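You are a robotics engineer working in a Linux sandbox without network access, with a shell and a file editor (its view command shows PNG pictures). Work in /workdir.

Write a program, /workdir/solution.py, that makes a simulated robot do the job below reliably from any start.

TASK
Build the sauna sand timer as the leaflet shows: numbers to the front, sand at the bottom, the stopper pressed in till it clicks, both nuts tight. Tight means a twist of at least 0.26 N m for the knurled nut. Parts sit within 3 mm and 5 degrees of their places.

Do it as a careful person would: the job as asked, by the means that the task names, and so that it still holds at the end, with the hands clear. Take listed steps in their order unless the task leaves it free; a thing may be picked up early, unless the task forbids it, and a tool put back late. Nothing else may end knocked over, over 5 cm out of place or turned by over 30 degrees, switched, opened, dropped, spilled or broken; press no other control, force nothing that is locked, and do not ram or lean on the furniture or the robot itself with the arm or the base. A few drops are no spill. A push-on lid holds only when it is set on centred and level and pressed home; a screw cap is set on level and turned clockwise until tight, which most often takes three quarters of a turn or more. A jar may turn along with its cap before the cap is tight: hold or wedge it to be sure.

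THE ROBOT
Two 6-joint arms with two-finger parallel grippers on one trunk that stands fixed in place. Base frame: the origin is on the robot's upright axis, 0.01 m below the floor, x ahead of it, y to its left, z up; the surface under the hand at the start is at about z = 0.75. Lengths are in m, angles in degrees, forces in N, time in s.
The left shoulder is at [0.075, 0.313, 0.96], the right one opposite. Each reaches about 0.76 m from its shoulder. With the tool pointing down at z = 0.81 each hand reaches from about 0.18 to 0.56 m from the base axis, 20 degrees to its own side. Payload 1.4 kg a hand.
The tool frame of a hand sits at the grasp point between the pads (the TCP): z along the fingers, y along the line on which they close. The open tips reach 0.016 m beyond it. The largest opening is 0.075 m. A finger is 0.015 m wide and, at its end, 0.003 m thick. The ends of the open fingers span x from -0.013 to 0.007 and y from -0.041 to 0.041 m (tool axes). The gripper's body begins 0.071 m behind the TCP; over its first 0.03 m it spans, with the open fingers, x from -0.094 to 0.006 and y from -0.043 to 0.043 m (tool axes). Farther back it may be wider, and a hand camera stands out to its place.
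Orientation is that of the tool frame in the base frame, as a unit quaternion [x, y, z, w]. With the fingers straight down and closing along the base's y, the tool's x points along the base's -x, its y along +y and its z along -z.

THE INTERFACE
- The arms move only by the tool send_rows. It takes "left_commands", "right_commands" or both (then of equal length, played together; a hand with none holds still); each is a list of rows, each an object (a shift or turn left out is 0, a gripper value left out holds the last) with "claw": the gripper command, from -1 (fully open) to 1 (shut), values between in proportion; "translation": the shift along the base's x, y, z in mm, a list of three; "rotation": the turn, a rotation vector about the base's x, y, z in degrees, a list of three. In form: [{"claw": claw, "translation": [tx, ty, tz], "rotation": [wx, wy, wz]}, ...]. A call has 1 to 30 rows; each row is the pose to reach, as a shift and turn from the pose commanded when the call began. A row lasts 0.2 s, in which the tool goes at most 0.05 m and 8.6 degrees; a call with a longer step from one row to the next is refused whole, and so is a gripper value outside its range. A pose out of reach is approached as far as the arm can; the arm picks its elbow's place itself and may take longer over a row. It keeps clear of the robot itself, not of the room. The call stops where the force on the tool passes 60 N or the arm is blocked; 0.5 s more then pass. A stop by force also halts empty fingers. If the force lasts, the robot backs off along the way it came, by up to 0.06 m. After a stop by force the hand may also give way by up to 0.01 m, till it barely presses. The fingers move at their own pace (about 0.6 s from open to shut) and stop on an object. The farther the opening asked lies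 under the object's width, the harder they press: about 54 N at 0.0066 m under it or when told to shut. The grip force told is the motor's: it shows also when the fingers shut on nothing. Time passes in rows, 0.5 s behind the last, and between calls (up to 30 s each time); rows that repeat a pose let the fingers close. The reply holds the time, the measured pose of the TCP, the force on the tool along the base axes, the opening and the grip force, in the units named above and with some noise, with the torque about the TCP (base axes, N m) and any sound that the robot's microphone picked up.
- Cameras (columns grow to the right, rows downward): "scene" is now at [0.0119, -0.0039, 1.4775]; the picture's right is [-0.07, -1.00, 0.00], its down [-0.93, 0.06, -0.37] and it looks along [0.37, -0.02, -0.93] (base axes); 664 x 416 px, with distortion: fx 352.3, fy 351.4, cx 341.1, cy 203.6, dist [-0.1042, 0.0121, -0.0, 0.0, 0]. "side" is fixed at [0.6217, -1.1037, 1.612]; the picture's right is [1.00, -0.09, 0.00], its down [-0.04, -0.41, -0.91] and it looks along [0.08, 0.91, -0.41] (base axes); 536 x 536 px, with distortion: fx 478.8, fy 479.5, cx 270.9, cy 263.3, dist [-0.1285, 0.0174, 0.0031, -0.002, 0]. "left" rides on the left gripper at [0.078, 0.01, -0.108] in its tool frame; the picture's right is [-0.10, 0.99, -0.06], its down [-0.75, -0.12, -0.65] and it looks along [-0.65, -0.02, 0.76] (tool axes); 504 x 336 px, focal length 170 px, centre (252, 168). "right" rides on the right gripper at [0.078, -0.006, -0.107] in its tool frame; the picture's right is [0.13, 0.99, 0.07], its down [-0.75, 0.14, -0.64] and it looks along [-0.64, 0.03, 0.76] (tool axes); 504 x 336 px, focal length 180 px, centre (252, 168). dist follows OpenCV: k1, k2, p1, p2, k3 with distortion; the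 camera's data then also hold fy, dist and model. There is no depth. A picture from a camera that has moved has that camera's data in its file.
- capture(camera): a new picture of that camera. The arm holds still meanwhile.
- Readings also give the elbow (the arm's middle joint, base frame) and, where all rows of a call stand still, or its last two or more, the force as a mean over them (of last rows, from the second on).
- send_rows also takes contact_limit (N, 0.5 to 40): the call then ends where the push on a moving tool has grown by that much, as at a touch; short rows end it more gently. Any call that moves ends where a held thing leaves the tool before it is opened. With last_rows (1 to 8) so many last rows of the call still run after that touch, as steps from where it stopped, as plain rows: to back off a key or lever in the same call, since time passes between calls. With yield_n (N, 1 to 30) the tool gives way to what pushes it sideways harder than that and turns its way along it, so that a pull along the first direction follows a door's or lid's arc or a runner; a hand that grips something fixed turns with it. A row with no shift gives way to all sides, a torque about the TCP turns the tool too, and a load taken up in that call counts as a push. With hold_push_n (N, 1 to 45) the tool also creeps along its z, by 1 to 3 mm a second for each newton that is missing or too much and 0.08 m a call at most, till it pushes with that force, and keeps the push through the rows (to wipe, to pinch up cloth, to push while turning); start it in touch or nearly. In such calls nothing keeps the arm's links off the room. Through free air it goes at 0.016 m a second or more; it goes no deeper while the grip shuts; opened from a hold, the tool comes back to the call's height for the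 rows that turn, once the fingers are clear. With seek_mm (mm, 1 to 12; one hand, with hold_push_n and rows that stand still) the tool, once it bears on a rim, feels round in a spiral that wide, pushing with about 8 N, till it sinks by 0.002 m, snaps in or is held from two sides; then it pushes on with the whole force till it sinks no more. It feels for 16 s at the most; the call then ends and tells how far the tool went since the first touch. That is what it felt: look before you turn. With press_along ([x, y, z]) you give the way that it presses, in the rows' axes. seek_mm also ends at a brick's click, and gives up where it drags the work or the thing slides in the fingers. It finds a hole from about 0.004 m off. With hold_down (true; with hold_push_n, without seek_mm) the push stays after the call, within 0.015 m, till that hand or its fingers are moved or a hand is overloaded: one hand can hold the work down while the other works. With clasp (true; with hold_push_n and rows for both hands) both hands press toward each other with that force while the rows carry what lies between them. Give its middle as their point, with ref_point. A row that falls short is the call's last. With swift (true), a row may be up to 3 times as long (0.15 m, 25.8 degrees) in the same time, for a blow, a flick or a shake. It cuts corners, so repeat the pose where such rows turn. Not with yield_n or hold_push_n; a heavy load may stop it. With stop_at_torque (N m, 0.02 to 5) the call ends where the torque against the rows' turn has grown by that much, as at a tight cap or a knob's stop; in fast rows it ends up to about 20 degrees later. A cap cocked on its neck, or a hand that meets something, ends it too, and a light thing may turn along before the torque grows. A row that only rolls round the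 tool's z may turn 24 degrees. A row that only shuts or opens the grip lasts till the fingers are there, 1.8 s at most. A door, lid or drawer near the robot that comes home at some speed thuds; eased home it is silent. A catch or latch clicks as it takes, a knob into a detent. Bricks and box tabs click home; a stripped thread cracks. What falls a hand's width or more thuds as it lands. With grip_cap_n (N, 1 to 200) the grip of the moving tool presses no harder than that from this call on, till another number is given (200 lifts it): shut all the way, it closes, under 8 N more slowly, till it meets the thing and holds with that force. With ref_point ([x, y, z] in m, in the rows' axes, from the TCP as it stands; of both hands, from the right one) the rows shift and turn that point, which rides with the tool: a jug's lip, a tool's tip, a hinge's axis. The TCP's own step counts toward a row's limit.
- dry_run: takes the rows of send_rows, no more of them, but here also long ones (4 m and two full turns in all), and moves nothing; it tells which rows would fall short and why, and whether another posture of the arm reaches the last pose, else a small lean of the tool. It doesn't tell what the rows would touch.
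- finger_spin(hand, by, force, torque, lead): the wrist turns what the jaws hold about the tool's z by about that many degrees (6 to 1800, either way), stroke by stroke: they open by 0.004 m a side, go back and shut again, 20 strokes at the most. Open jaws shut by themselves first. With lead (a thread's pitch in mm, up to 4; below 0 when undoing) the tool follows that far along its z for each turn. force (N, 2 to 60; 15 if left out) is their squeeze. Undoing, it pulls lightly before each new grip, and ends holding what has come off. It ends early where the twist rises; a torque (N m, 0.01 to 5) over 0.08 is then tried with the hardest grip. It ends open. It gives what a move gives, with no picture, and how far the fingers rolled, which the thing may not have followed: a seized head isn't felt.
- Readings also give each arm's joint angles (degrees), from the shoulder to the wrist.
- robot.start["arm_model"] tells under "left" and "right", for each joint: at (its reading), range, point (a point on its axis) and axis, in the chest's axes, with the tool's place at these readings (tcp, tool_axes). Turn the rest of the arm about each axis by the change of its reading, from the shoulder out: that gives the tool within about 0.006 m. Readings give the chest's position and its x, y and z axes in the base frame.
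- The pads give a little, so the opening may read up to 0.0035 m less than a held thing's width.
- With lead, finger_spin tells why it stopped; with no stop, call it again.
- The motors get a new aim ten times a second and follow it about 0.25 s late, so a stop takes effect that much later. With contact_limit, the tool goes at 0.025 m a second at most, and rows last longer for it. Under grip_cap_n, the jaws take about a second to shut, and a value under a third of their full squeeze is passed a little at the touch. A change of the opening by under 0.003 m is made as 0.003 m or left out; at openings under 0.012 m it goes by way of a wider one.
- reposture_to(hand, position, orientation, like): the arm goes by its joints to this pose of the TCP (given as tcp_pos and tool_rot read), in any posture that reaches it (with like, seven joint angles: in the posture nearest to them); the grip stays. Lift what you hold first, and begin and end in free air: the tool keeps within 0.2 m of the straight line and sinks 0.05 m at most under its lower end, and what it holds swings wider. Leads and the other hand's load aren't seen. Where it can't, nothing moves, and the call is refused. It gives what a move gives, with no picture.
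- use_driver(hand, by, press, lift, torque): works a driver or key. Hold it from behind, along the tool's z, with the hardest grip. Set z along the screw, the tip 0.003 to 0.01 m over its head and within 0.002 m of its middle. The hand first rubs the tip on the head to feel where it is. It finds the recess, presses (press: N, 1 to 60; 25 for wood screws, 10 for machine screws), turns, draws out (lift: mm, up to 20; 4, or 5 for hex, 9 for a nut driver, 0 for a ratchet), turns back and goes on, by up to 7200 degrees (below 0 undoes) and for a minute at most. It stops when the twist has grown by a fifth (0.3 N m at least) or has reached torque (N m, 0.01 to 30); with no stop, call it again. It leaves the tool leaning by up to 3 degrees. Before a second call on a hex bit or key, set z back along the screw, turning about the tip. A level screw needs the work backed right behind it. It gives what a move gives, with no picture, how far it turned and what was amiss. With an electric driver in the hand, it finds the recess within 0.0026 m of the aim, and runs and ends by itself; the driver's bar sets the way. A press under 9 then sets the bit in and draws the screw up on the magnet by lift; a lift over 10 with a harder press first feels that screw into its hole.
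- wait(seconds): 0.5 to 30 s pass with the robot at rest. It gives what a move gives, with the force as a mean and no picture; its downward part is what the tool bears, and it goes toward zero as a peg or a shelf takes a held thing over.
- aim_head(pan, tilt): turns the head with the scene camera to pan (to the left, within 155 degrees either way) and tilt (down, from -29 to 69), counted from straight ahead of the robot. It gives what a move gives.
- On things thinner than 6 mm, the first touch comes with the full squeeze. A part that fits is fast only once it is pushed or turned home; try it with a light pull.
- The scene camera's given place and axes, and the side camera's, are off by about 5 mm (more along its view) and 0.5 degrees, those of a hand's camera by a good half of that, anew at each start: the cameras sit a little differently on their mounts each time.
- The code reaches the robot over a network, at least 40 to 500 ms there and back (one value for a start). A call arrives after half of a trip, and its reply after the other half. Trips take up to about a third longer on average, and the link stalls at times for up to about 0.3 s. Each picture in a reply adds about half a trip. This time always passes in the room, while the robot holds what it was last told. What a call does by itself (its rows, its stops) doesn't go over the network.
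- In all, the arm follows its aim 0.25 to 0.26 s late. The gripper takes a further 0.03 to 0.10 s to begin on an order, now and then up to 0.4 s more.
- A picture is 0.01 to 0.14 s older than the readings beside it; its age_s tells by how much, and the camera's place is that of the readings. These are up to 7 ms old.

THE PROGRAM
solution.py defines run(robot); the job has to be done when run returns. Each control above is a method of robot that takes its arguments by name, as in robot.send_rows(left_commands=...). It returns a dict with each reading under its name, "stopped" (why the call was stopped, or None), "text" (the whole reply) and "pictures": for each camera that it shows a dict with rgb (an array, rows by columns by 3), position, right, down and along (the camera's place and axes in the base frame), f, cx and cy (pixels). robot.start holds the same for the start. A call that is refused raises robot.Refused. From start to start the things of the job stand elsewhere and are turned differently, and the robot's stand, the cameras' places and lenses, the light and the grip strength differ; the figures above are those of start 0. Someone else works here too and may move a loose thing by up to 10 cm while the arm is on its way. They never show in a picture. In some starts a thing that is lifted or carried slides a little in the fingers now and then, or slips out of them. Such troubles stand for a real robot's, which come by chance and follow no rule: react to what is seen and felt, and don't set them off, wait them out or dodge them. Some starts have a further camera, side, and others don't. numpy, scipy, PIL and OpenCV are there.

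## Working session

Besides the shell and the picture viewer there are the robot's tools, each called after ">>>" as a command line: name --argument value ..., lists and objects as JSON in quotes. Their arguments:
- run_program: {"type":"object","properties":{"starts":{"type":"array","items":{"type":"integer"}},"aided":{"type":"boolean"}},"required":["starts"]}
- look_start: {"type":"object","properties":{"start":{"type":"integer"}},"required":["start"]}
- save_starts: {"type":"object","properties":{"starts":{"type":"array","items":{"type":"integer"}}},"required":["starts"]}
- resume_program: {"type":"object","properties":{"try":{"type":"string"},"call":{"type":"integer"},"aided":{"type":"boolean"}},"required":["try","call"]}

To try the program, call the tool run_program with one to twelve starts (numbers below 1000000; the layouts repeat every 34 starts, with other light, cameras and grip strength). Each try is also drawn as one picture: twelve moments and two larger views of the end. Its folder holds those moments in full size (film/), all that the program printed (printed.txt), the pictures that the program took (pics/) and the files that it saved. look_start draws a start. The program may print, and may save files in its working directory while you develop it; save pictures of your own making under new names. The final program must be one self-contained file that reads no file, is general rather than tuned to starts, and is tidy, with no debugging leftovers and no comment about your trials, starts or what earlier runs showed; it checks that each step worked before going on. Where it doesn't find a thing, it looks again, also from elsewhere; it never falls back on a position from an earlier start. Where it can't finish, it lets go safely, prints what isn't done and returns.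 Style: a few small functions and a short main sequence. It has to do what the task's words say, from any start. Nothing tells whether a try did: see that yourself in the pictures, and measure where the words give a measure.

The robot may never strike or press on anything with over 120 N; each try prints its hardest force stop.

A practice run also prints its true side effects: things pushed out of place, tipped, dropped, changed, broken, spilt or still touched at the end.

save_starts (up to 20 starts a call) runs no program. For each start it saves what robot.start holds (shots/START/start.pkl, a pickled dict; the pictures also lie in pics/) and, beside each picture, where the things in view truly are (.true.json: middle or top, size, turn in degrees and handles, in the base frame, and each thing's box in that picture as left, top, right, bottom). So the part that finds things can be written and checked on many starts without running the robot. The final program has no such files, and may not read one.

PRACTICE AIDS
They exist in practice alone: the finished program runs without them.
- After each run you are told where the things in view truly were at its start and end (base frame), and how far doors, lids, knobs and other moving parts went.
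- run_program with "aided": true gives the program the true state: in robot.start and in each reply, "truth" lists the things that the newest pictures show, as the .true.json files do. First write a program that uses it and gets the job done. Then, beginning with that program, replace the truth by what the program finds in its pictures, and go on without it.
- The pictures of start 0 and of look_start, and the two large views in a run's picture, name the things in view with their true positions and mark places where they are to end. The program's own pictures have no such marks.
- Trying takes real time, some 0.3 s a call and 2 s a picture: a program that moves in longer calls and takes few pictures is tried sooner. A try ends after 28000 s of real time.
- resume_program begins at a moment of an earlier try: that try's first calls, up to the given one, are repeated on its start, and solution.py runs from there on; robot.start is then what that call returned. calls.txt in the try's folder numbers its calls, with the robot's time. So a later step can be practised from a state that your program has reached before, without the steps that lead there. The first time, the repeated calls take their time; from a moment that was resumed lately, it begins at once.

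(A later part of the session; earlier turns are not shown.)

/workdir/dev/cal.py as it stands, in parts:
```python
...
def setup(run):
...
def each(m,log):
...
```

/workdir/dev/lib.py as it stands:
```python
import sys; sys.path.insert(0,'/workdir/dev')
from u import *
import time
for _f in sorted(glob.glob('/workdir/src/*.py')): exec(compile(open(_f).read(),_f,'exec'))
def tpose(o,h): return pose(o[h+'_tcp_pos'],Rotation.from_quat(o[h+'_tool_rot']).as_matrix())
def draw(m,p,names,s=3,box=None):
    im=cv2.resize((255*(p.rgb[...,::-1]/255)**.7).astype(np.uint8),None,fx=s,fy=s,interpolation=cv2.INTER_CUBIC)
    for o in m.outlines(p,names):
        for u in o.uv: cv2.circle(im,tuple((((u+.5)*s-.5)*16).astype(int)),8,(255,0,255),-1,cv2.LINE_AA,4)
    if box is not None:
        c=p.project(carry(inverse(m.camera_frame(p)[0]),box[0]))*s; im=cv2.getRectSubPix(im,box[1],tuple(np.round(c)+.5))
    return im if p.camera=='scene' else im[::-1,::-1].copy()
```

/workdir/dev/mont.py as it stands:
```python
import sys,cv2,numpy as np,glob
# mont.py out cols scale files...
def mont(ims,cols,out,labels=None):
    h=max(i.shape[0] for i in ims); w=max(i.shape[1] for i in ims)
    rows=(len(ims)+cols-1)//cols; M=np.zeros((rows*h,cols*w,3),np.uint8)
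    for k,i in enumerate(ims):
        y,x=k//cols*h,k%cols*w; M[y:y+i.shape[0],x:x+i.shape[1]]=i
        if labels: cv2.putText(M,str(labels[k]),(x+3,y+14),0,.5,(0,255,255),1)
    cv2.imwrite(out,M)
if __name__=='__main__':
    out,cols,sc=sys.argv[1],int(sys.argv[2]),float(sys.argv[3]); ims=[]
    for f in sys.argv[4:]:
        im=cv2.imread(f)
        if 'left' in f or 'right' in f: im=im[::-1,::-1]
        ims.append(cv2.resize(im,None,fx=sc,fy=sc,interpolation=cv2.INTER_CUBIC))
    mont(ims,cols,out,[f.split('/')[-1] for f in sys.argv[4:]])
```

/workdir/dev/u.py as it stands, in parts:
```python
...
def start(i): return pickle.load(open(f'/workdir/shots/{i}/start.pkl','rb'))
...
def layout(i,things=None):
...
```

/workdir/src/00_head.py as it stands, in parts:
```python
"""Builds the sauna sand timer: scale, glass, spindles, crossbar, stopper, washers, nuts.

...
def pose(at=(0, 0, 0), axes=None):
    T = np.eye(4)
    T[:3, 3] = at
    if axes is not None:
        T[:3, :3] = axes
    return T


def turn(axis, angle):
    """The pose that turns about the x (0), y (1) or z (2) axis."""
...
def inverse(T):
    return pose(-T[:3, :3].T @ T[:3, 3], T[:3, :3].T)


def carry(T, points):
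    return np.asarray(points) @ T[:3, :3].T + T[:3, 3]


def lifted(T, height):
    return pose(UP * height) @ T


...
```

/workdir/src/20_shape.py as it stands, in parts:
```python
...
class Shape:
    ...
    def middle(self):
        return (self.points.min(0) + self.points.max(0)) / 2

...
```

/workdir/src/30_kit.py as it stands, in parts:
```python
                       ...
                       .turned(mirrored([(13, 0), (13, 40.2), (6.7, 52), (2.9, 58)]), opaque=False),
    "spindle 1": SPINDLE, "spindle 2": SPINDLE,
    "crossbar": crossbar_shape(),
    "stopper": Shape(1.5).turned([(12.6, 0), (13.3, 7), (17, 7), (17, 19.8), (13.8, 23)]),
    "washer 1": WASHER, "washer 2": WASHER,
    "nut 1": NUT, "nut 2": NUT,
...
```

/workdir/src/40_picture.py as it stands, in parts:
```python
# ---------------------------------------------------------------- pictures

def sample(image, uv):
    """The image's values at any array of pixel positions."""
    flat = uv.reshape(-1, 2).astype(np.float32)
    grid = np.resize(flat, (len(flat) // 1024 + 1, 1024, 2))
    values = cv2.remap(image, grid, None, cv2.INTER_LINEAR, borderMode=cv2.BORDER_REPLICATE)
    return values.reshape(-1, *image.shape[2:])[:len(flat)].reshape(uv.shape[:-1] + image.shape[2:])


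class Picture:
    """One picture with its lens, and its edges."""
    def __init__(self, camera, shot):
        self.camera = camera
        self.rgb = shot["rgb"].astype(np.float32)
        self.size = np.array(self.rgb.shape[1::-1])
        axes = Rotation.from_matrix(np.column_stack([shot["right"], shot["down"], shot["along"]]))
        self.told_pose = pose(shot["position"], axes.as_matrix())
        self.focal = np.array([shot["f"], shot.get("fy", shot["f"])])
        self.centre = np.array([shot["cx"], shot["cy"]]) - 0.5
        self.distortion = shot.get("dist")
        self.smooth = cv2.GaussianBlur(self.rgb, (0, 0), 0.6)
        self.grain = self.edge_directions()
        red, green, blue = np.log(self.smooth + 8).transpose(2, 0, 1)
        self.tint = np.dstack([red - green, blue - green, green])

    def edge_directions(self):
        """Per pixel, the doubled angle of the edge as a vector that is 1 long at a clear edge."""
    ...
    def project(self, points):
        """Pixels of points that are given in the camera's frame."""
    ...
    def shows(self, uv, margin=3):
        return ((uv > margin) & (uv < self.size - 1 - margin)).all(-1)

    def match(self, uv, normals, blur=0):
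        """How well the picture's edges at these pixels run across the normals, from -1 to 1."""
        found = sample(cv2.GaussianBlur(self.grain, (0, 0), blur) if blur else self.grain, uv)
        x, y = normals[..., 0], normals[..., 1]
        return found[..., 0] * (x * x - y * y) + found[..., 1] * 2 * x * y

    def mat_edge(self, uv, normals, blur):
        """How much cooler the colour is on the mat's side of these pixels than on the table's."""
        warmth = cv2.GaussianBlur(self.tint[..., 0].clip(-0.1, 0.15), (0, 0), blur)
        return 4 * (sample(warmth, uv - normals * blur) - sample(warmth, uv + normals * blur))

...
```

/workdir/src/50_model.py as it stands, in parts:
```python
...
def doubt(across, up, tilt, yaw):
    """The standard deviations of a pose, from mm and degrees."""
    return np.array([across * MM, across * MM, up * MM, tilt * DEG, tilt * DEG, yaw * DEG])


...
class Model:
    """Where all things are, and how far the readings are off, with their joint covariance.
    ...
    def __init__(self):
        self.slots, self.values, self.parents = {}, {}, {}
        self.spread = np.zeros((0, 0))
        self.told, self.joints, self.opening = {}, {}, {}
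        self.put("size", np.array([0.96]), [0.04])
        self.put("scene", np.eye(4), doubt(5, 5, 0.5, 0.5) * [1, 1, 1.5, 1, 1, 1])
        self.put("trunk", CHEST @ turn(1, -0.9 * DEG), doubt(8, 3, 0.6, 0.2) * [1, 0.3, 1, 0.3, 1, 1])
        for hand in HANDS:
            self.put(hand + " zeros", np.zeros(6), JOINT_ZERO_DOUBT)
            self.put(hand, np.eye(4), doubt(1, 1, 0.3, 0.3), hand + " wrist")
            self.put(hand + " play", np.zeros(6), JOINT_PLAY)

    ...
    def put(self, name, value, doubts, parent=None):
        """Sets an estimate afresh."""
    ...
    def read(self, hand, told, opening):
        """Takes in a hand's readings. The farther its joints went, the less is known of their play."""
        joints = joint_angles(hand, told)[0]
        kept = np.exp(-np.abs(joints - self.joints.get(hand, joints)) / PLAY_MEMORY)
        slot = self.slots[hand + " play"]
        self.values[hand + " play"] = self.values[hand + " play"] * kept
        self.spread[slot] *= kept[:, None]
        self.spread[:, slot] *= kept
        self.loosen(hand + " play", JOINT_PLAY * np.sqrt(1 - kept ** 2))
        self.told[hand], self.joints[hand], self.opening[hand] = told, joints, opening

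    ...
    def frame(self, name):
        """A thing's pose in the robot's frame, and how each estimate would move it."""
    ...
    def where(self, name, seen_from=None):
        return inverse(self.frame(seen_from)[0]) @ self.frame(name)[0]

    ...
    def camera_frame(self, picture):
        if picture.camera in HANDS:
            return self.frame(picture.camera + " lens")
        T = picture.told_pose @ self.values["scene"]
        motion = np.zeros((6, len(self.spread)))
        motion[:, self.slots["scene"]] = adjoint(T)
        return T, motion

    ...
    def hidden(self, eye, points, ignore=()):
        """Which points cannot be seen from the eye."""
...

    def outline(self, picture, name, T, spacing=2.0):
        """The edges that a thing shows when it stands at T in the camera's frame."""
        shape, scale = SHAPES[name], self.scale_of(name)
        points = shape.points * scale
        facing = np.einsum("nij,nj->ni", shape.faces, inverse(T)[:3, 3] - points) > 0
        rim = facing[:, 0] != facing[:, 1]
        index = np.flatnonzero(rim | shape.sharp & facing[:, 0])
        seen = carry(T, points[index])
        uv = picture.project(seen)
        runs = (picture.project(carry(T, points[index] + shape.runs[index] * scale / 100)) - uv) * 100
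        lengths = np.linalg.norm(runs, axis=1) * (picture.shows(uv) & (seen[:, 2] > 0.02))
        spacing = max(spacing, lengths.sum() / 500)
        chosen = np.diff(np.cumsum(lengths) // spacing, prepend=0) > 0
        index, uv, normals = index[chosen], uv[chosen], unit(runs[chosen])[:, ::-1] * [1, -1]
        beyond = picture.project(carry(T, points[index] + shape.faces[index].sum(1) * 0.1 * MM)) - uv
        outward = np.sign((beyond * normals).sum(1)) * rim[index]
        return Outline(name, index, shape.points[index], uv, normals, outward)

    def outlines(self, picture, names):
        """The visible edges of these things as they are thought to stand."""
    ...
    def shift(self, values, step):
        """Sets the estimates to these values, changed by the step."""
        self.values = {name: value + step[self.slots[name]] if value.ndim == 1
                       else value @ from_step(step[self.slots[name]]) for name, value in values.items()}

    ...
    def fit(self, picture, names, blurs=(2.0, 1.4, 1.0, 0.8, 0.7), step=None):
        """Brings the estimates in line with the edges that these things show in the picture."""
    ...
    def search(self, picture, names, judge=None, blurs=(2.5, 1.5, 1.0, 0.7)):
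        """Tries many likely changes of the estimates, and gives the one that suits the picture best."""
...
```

View /workdir/pics/b.png

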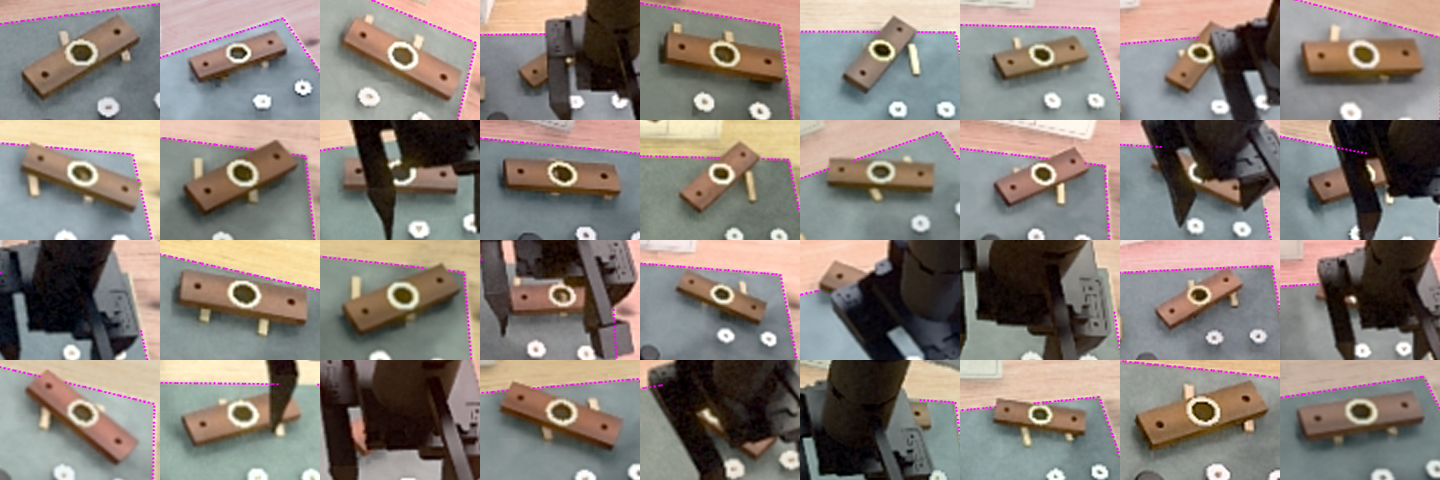

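```bash
cd /workdir && export OMP_NUM_THREADS=1 OPENBLAS_NUM_THREADS=1 && sed -i 's/clip(-0.1, 0.15)/clip(-0.15, 0.25)/; s/return 4 \* (sample(warmth/return 3 * (sample(warmth/' src/40_picture.py && cat > src/55_find.py <<'EOF'
# ---------------------------------------------------------------- finding things

# Red over green, blue over green and brightness, as logarithms and against the mat: mean and spread.
COLOURS = {
    "scale": ((0.3, -0.33, 0.0), (0.14, 0.3, 0.6)),
    "glass": ((0.65, -0.3, -0.3), (0.17, 0.3, 0.5)),
    "spindle": ((0.35, -0.5, 0.1), (0.12, 0.3, 0.5)),
    "crossbar": ((0.45, -0.27, -0.3), (0.15, 0.2, 0.5)),
    "stopper": ((0.13, 0.02, -0.95), (0.1, 0.12, 0.45)),
    "washer": ((0.11, 0.0, 0.5), (0.07, 0.1, 0.45)),
    "nut": ((0.3, -0.85, 0.0), (0.12, 0.35, 0.5)),
}
CLEAR_SIGHT = 0.5


def kind(name):
    return name.split()[0]


def fingers_of(camera):
    return [name for name, (hand, _) in FINGERS.items() if hand == camera]


def grid(half_x, half_y, step):
    x, y = (np.arange(-(half // step), half // step + 1) * step for half in (half_x, half_y))
    return np.stack(np.meshgrid(x, y, [0.0]), -1).reshape(-1, 3)


def shown(model, picture, name, points):
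    """The pixels of points that are given in a thing's frame."""
    return picture.project(carry(inverse(model.camera_frame(picture)[0]) @ model.where(name), points))


def likeness(model, picture, name):
    """Per pixel, from 0 to 1, how like the part's colour it is."""
    mean, spread = np.array(COLOURS[kind(name)], np.float32)
    return np.exp(-0.5 * (((picture.tint - model.mat_tint[picture.camera] - mean) / spread) ** 2).sum(2))


def note_mat_tint(model, picture):
    camera = model.camera_frame(picture)[0]
    points = carry(model.where("board"), grid(0.32, 0.135, 0.015))
    seen = carry(inverse(camera), points)
    uv = picture.project(seen)
    uv = uv[picture.shows(uv) & (seen[:, 2] > 0) & ~model.hidden(camera[:3, 3], points)]
    if len(uv) > 50 or picture.camera not in model.mat_tint:
        model.mat_tint[picture.camera] = np.median(sample(picture.tint, uv), 0)


def sighting(model, picture, names, fewest=10):
    """How well these things' edges show where they are thought to be; None if they are out of sight."""
    matches = np.concatenate([picture.match(o.uv, o.normals) for o in model.outlines(picture, names)])
    return matches.mean() if len(matches) >= fewest else None


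def resting_poses(name, fallen):
    """The ways in which a part can rest on the mat, at size 1."""
    shape = KIT[name]
    low, high = shape.points.min(0), shape.points.max(0)
    yaws = [turn(2, a * DEG) for a in range(0, 360, 8)]
    if not fallen:
        return yaws[:23] if name in ("scale", "crossbar") else [np.eye(4)]
    lying = pose((0, shape.middle[2], -low[1])) @ turn(0, np.pi / 2)
    return [pose(UP * high[2]) @ turn(0, np.pi)] + [yaw @ lying for yaw in yaws]


def candidates(model, picture, name, rests, near=None, within=1.0):
    """The poses on the board that suit the part's colour and outline best."""
    shape, size = KIT[name], model.size
    like, grain = likeness(model, picture, name), cv2.GaussianBlur(picture.grain, (0, 0), 0.8)
    board = inverse(model.camera_frame(picture)[0]) @ model.where("board")
    filling = shape.filling[::len(shape.filling) // 25 + 1] * size
    shifts, found = grid(0.016, 0.016, 0.002), []
    for tile in grid(0.43, 0.2, 0.032):
        if near is not None and np.linalg.norm((tile - near)[:2]) > within:
            continue
        uv = picture.project(carry(board, tile + shifts + UP * carry(rests[0], filling)[:, 2].mean()))
        if (sample(like, uv) * picture.shows(uv) > 0.5).sum() < 10:
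            continue
        for rest in rests:
            T = board @ pose(tile) @ rest
            moves = (shifts @ board[:3, :3].T)[:, None]
            colour = sample(like, picture.project(carry(T, filling) + moves)).mean(1)
            kept = np.flatnonzero(colour > 0.3)
            outline = model.outline(picture, name, T, most=70) if len(kept) else None
            if outline and len(outline.uv) > 8:
                uv = picture.project(carry(T, outline.points * size) + moves[kept])
                scores = (picture.match(uv, outline.normals, grain=grain) * picture.shows(uv)).mean(1)
                scores += 0.5 * colour[kept]
                best = scores.argmax()
                found.append((scores[best], colour[kept[best]], pose(tile + shifts[kept[best]]) @ rest))
    return [(colour, T) for _, colour, T in sorted(found, key=lambda f: -f[0])]


EOF
python - <<'EOF'
p='/workdir/src/40_picture.py'; s=open(p).read()
s=s.replace("def match(self, uv, normals, blur=0):","def match(self, uv, normals, blur=0):").replace("sample(cv2.GaussianBlur(self.grain, (0, 0), blur) if blur else self.grain, uv)","sample(self.grains[blur], uv)")
s=s.replace('''        found = sample(self.grains''','''        if blur not in self.grains:
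            self.grains[blur] = cv2.GaussianBlur(self.grains[0], (0, 0), blur)
        found = sample(self.grains''').replace("self.grain = self.edge_directions()","self.grains = {0: self.edge_directions()}")
open(p,'w').write(s)
p='/workdir/src/55_find.py'; s=open(p).read()
s=s.replace("like, grain = likeness(model, picture, name), cv2.GaussianBlur(picture.grain, (0, 0), 0.8)","like = likeness(model, picture, name)").replace("outline.normals, grain=grain)","outline.normals, 0.7)")
open(p,'w').write(s)
p='/workdir/src/50_model.py'; s=open(p).read()
s=s.replace("T, spacing=2.0):","T, most=400):").replace("spacing = max(spacing, lengths.sum() / 500)","spacing = max(2.0, lengths.sum() / most)")
s=s.replace("self.told, self.joints, self.opening = {}, {}, {}","self.joints, self.opening, self.mat_tint = {}, {}, {}").replace("self.told[hand], self.joints[hand], self.opening[hand] = told, joints, opening","self.joints[hand], self.opening[hand] = joints, opening")
open(p,'w').write(s)
EOF
cat > dev/t_find.py <<'EOF'
from lib import *
import copy
res={}
for i in range(0,36):
    o=start(i); m=Model(); TT,k=layout(i)
    for h in HANDS: m.read(h,tpose(o,h),.075)
    p=Picture('scene',o['pictures']['scene'])
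    m.put('board',pose((.47,.04,.752))@turn(2,-np.pi/2),doubt(70,8,0,9)*[1.5,1,1,1,1,1])
    for bl in((14,8,4,2),(6,4,2,1.5)): m.shift(m.values,m.search(p,['mat'],p.mat_edge,bl))
    m.put('board',m.values['board'],doubt(8,8,0,1))
    for bl in((4,3,2,1.5),): m.shift(m.values,m.search(p,['mat'],p.mat_edge,bl))
    m.put('base',pose((0,.0335*m.size,0)),doubt(1,0,0,.4),'board')
    m.fit(p,['board','base'],step=m.search(p,['board','base'])); note_mat_tint(m,p)
    for n in('scale','glass','spindle 1','crossbar','stopper','washer 1','nut 1'):
        t0=time.time(); z={'crossbar':8,'washer 1':8}.get(n,0)*MM
        C=candidates(m,p,n,[lifted(r,z) for r in resting_poses(n,False)]); t1=time.time()-t0
        tr=[(inverse(TT['board'])@T)[:2,3]*m.size/k for t,T in TT.items() if kind(t)==kind(n)]
        best=[(0,0,-1)]*len(tr); false=(0,0,-1); seen=[]
        for c,T in C:
            if any(np.linalg.norm(T[:2,3]-s)<.012 for s in seen): continue
            seen.append(T[:2,3])
            if len(seen)>8: break
            m2=copy.deepcopy(m); m2.put(n,T,doubt(2,0,0,4),'board'); m2.fit(p,[n],(1.4,1,.7)); s=sighting(m2,p,[n]) or 0
            d=[np.linalg.norm(m2.values[n][:2,3]-t) for t in tr]; r=(round(float(s+.5*c),2),round(float(s),2),len(seen))
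            if min(d)<.008: best[np.argmin(d)]=max(best[np.argmin(d)],r)
            elif min(d)>.03: false=max(false,r+(tuple((T[:2,3]*1000).round().tolist()),))
        res.setdefault(n,[]).append((i,min(best),false,t1))
for n,L in res.items():
    print(n,'time',np.mean([x[3] for x in L]).round(2),'true',np.percentile([x[1][:2] for x in L if x[1][0]],[0,10,50],0).T.tolist(),'false',np.percentile([x[2][:2] for x in L],[50,90,100],0).T.tolist())
    print('   bad',[(x[0],x[1][0],x[2][0],x[2][-1]) for x in L if x[1][0]<x[2][0]+.05])
EOF
cd dev; time python t_find.py
```

```text
scale time 10.08 true [[0.79, 0.913, 1.0], [0.48, 0.55, 0.63]] false [[0.82, 0.895, 1.02], [0.45, 0.645, 0.69]]
   bad [(2, 0, 0.82, (-76.0, 88.0)), (6, 0, 0.74, (62.0, 40.0)), (7, 0.92, 0.88, (-302.0, -30.0)), (9, 1.01, 1.02, (-216.0, 204.0)), (13, 0, 0.83, (-220.0, -34.0)), (14, 0, 0.8, (-224.0, 208.0)), (15, 0.96, 0.94, (-426.0, -186.0)), (18, 0, 0.64, (318.0, 144.0)), (20, 0, 0.87, (-374.0, 208.0)), (21, 0, 0.84, (-240.0, 196.0)), (24, 0, 0.86, (-184.0, 206.0)), (26, 0, 0.71, (-176.0, -50.0)), (28, 0.79, 0.75, (-256.0, -186.0)), (29, 0, 0.8, (-300.0, 208.0)), (30, 0, 0.83, (-272.0, -190.0)), (34, 0, 0.78, (-208.0, -32.0))]
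glass time 0.07 true [[0.15, 0.525, 0.69], [0.0, 0.29, 0.39]] false [[0.49, 0.64, 0.73], [0.225, 0.32, 0.42]]
   bad [(1, 0.58, 0.6, (-38.0, 28.0)), (2, 0, 0.41, (194.0, 74.0)), (3, 0, 0.47, (34.0, 40.0)), (6, 0, 0, -1), (7, 0, 0.45, (-266.0, 208.0)), (9, 0.68, 0.67, (-36.0, 44.0)), (12, 0.68, 0.73, (40.0, 42.0)), (13, 0.49, 0.48, (40.0, 48.0)), (18, 0, 0.63, (60.0, 44.0)), (21, 0.15, 0.58, (-42.0, 46.0)), (22, 0, 0.65, (-38.0, 42.0)), (23, 0.59, 0.67, (38.0, 46.0)), (24, 0, 0.3, (70.0, 16.0)), (27, 0.55, 0.52, (-60.0, 30.0)), (30, 0, 0.57, (196.0, 112.0)), (34, 0.33, 0.33, (164.0, 48.0))]
spindle 1 time 0.28 true [[0.53, 0.862, 0.95], [0.32, 0.5, 0.6]] false [[0.665, 0.77, 0.84], [0.29, 0.345, 0.42]]
   bad [(2, 0, 0.59, (66.0, 24.0)), (6, 0, 0.39, (58.0, 8.0)), (24, 0, 0.6, (-326.0, 112.0))]
crossbar time 2.59 true [[0.85, 0.984, 1.05], [0.66, 0.702, 0.77]] false [[0.785, 0.915, 0.96], [0.54, 0.57, 0.62]]
   bad [(3, 0, 0.85, (2.0, 28.0)), (11, 0, 0.92, (-2.0, 24.0)), (16, 0, 0.81, (-2.0, 26.0)), (17, 0, 0.75, (2.0, 28.0)), (18, 0, 0.79, (0.0, 24.0)), (21, 0.87, 0.88, (2.0, 28.0)), (23, 0, 0.76, (0.0, 24.0)), (24, 0, 0.47, (-432.0, 164.0)), (26, 0, 0.82, (0.0, 24.0)), (29, 0, 0.74, (0.0, 24.0)), (31, 0, 0.73, (0.0, 26.0)), (32, 0, 0.83, (0.0, 24.0))]
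stopper time 0.07 true [[1.12, 1.14, 1.185], [0.85, 0.87, 0.915]] false [[0.54, 0.85, 1.06], [0.26, 0.53, 0.7]]
   bad []
washer 1 time 0.07 true [[0.26, 0.42200000000000004, 1.19], [0.0, 0.038000000000000034, 0.85]] false [[0.58, 0.72, 0.77], [0.29000000000000004, 0.455, 0.57]]
   bad [(3, 0.28, 0.56, (64.0, 192.0)), (7, 0.33, 0.47, (324.0, -140.0)), (17, 0.51, 0.49, (312.0, -134.0)), (18, 0, 0.58, (-410.0, 202.0)), (23, 0.26, 0.66, (-208.0, 200.0)), (29, 0, 0.72, (-230.0, 208.0)), (31, 0.4, 0.5, (174.0, 208.0)), (32, 0, 0.61, (236.0, -62.0))]
nut 1 time 0.05 true [[0.67, 0.87, 0.97], [0.49, 0.634, 0.73]] false [[0.665, 0.835, 0.89], [0.405, 0.655, 0.73]]
   bad [(20, 0.87, 0.89, (-194.0, -14.0)), (24, 0, 0.77, (-294.0, 6.0)), (25, 0.79, 0.77, (-202.0, -16.0))]
real	8m19.578s
user	7m55.044s
sys	0m0.845s
```

```bash
cd /workdir && export OMP_NUM_THREADS=1 OPENBLAS_NUM_THREADS=1 && cat > dev/rect.py <<'EOF'
from cal import *
PAR.update(json.load(open('/workdir/dev/par.json')))
ims=[]
for run in ['/workdir/runs/008_start29','/workdir/runs/008_start26']:
    m,log=setup(run); out=pickle.load(open(run+'/fit.pkl','rb')); A={}
    for (i,p),(j,v,_) in zip(each(m,log),out):
        m.values={k:x for k,x in v.items() if k!='geo'}
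        if p.camera=='scene' or i<16: continue
        for n,(x0,y0,z) in enumerate(((-330,0,30),(160,150,8))):
            g=np.stack(np.meshgrid(x0+np.arange(720)/4,y0-np.arange(440)/4,[z]),-1)[:,:,0]*MM*m.size
            c=carry(inverse(m.camera_frame(p)[0])@m.where('board'),g); uv=p.project(c)
            if c[220,360,2]<.3 and p.shows(uv[220,360]): im=sample(p.rgb,uv); im[~p.shows(uv)]=np.nan; A.setdefault(n,[]).append(im)
    for n in (0,1):
        im=np.nan_to_num(np.nanmedian(A[n],0))[...,::-1].astype(np.uint8).copy(); im[::40,::4]=255; im[::4,::40]=255; ims.append(im)
mont(ims,2,'/workdir/pics/b.png')
EOF
cd dev && python rect.py 2>&1 | tail -3; python - <<'EOF'
from u import *
for i in range(34):
    T,k=layout(i)
    if 'leaflet' in T:
        L=np.linalg.inv(T['board'])@T['leaflet']; print((L[:2,3]*1000).round().tolist(),round(np.degrees(np.arctan2(L[1,0],L[0,0]))),round(k,2),end='; ')
EOF
```

```text
[85.0, 321.0] -1 0.99; [-76.0, 319.0] -2 0.99; [-53.0, 310.0] -2 0.93; 
```

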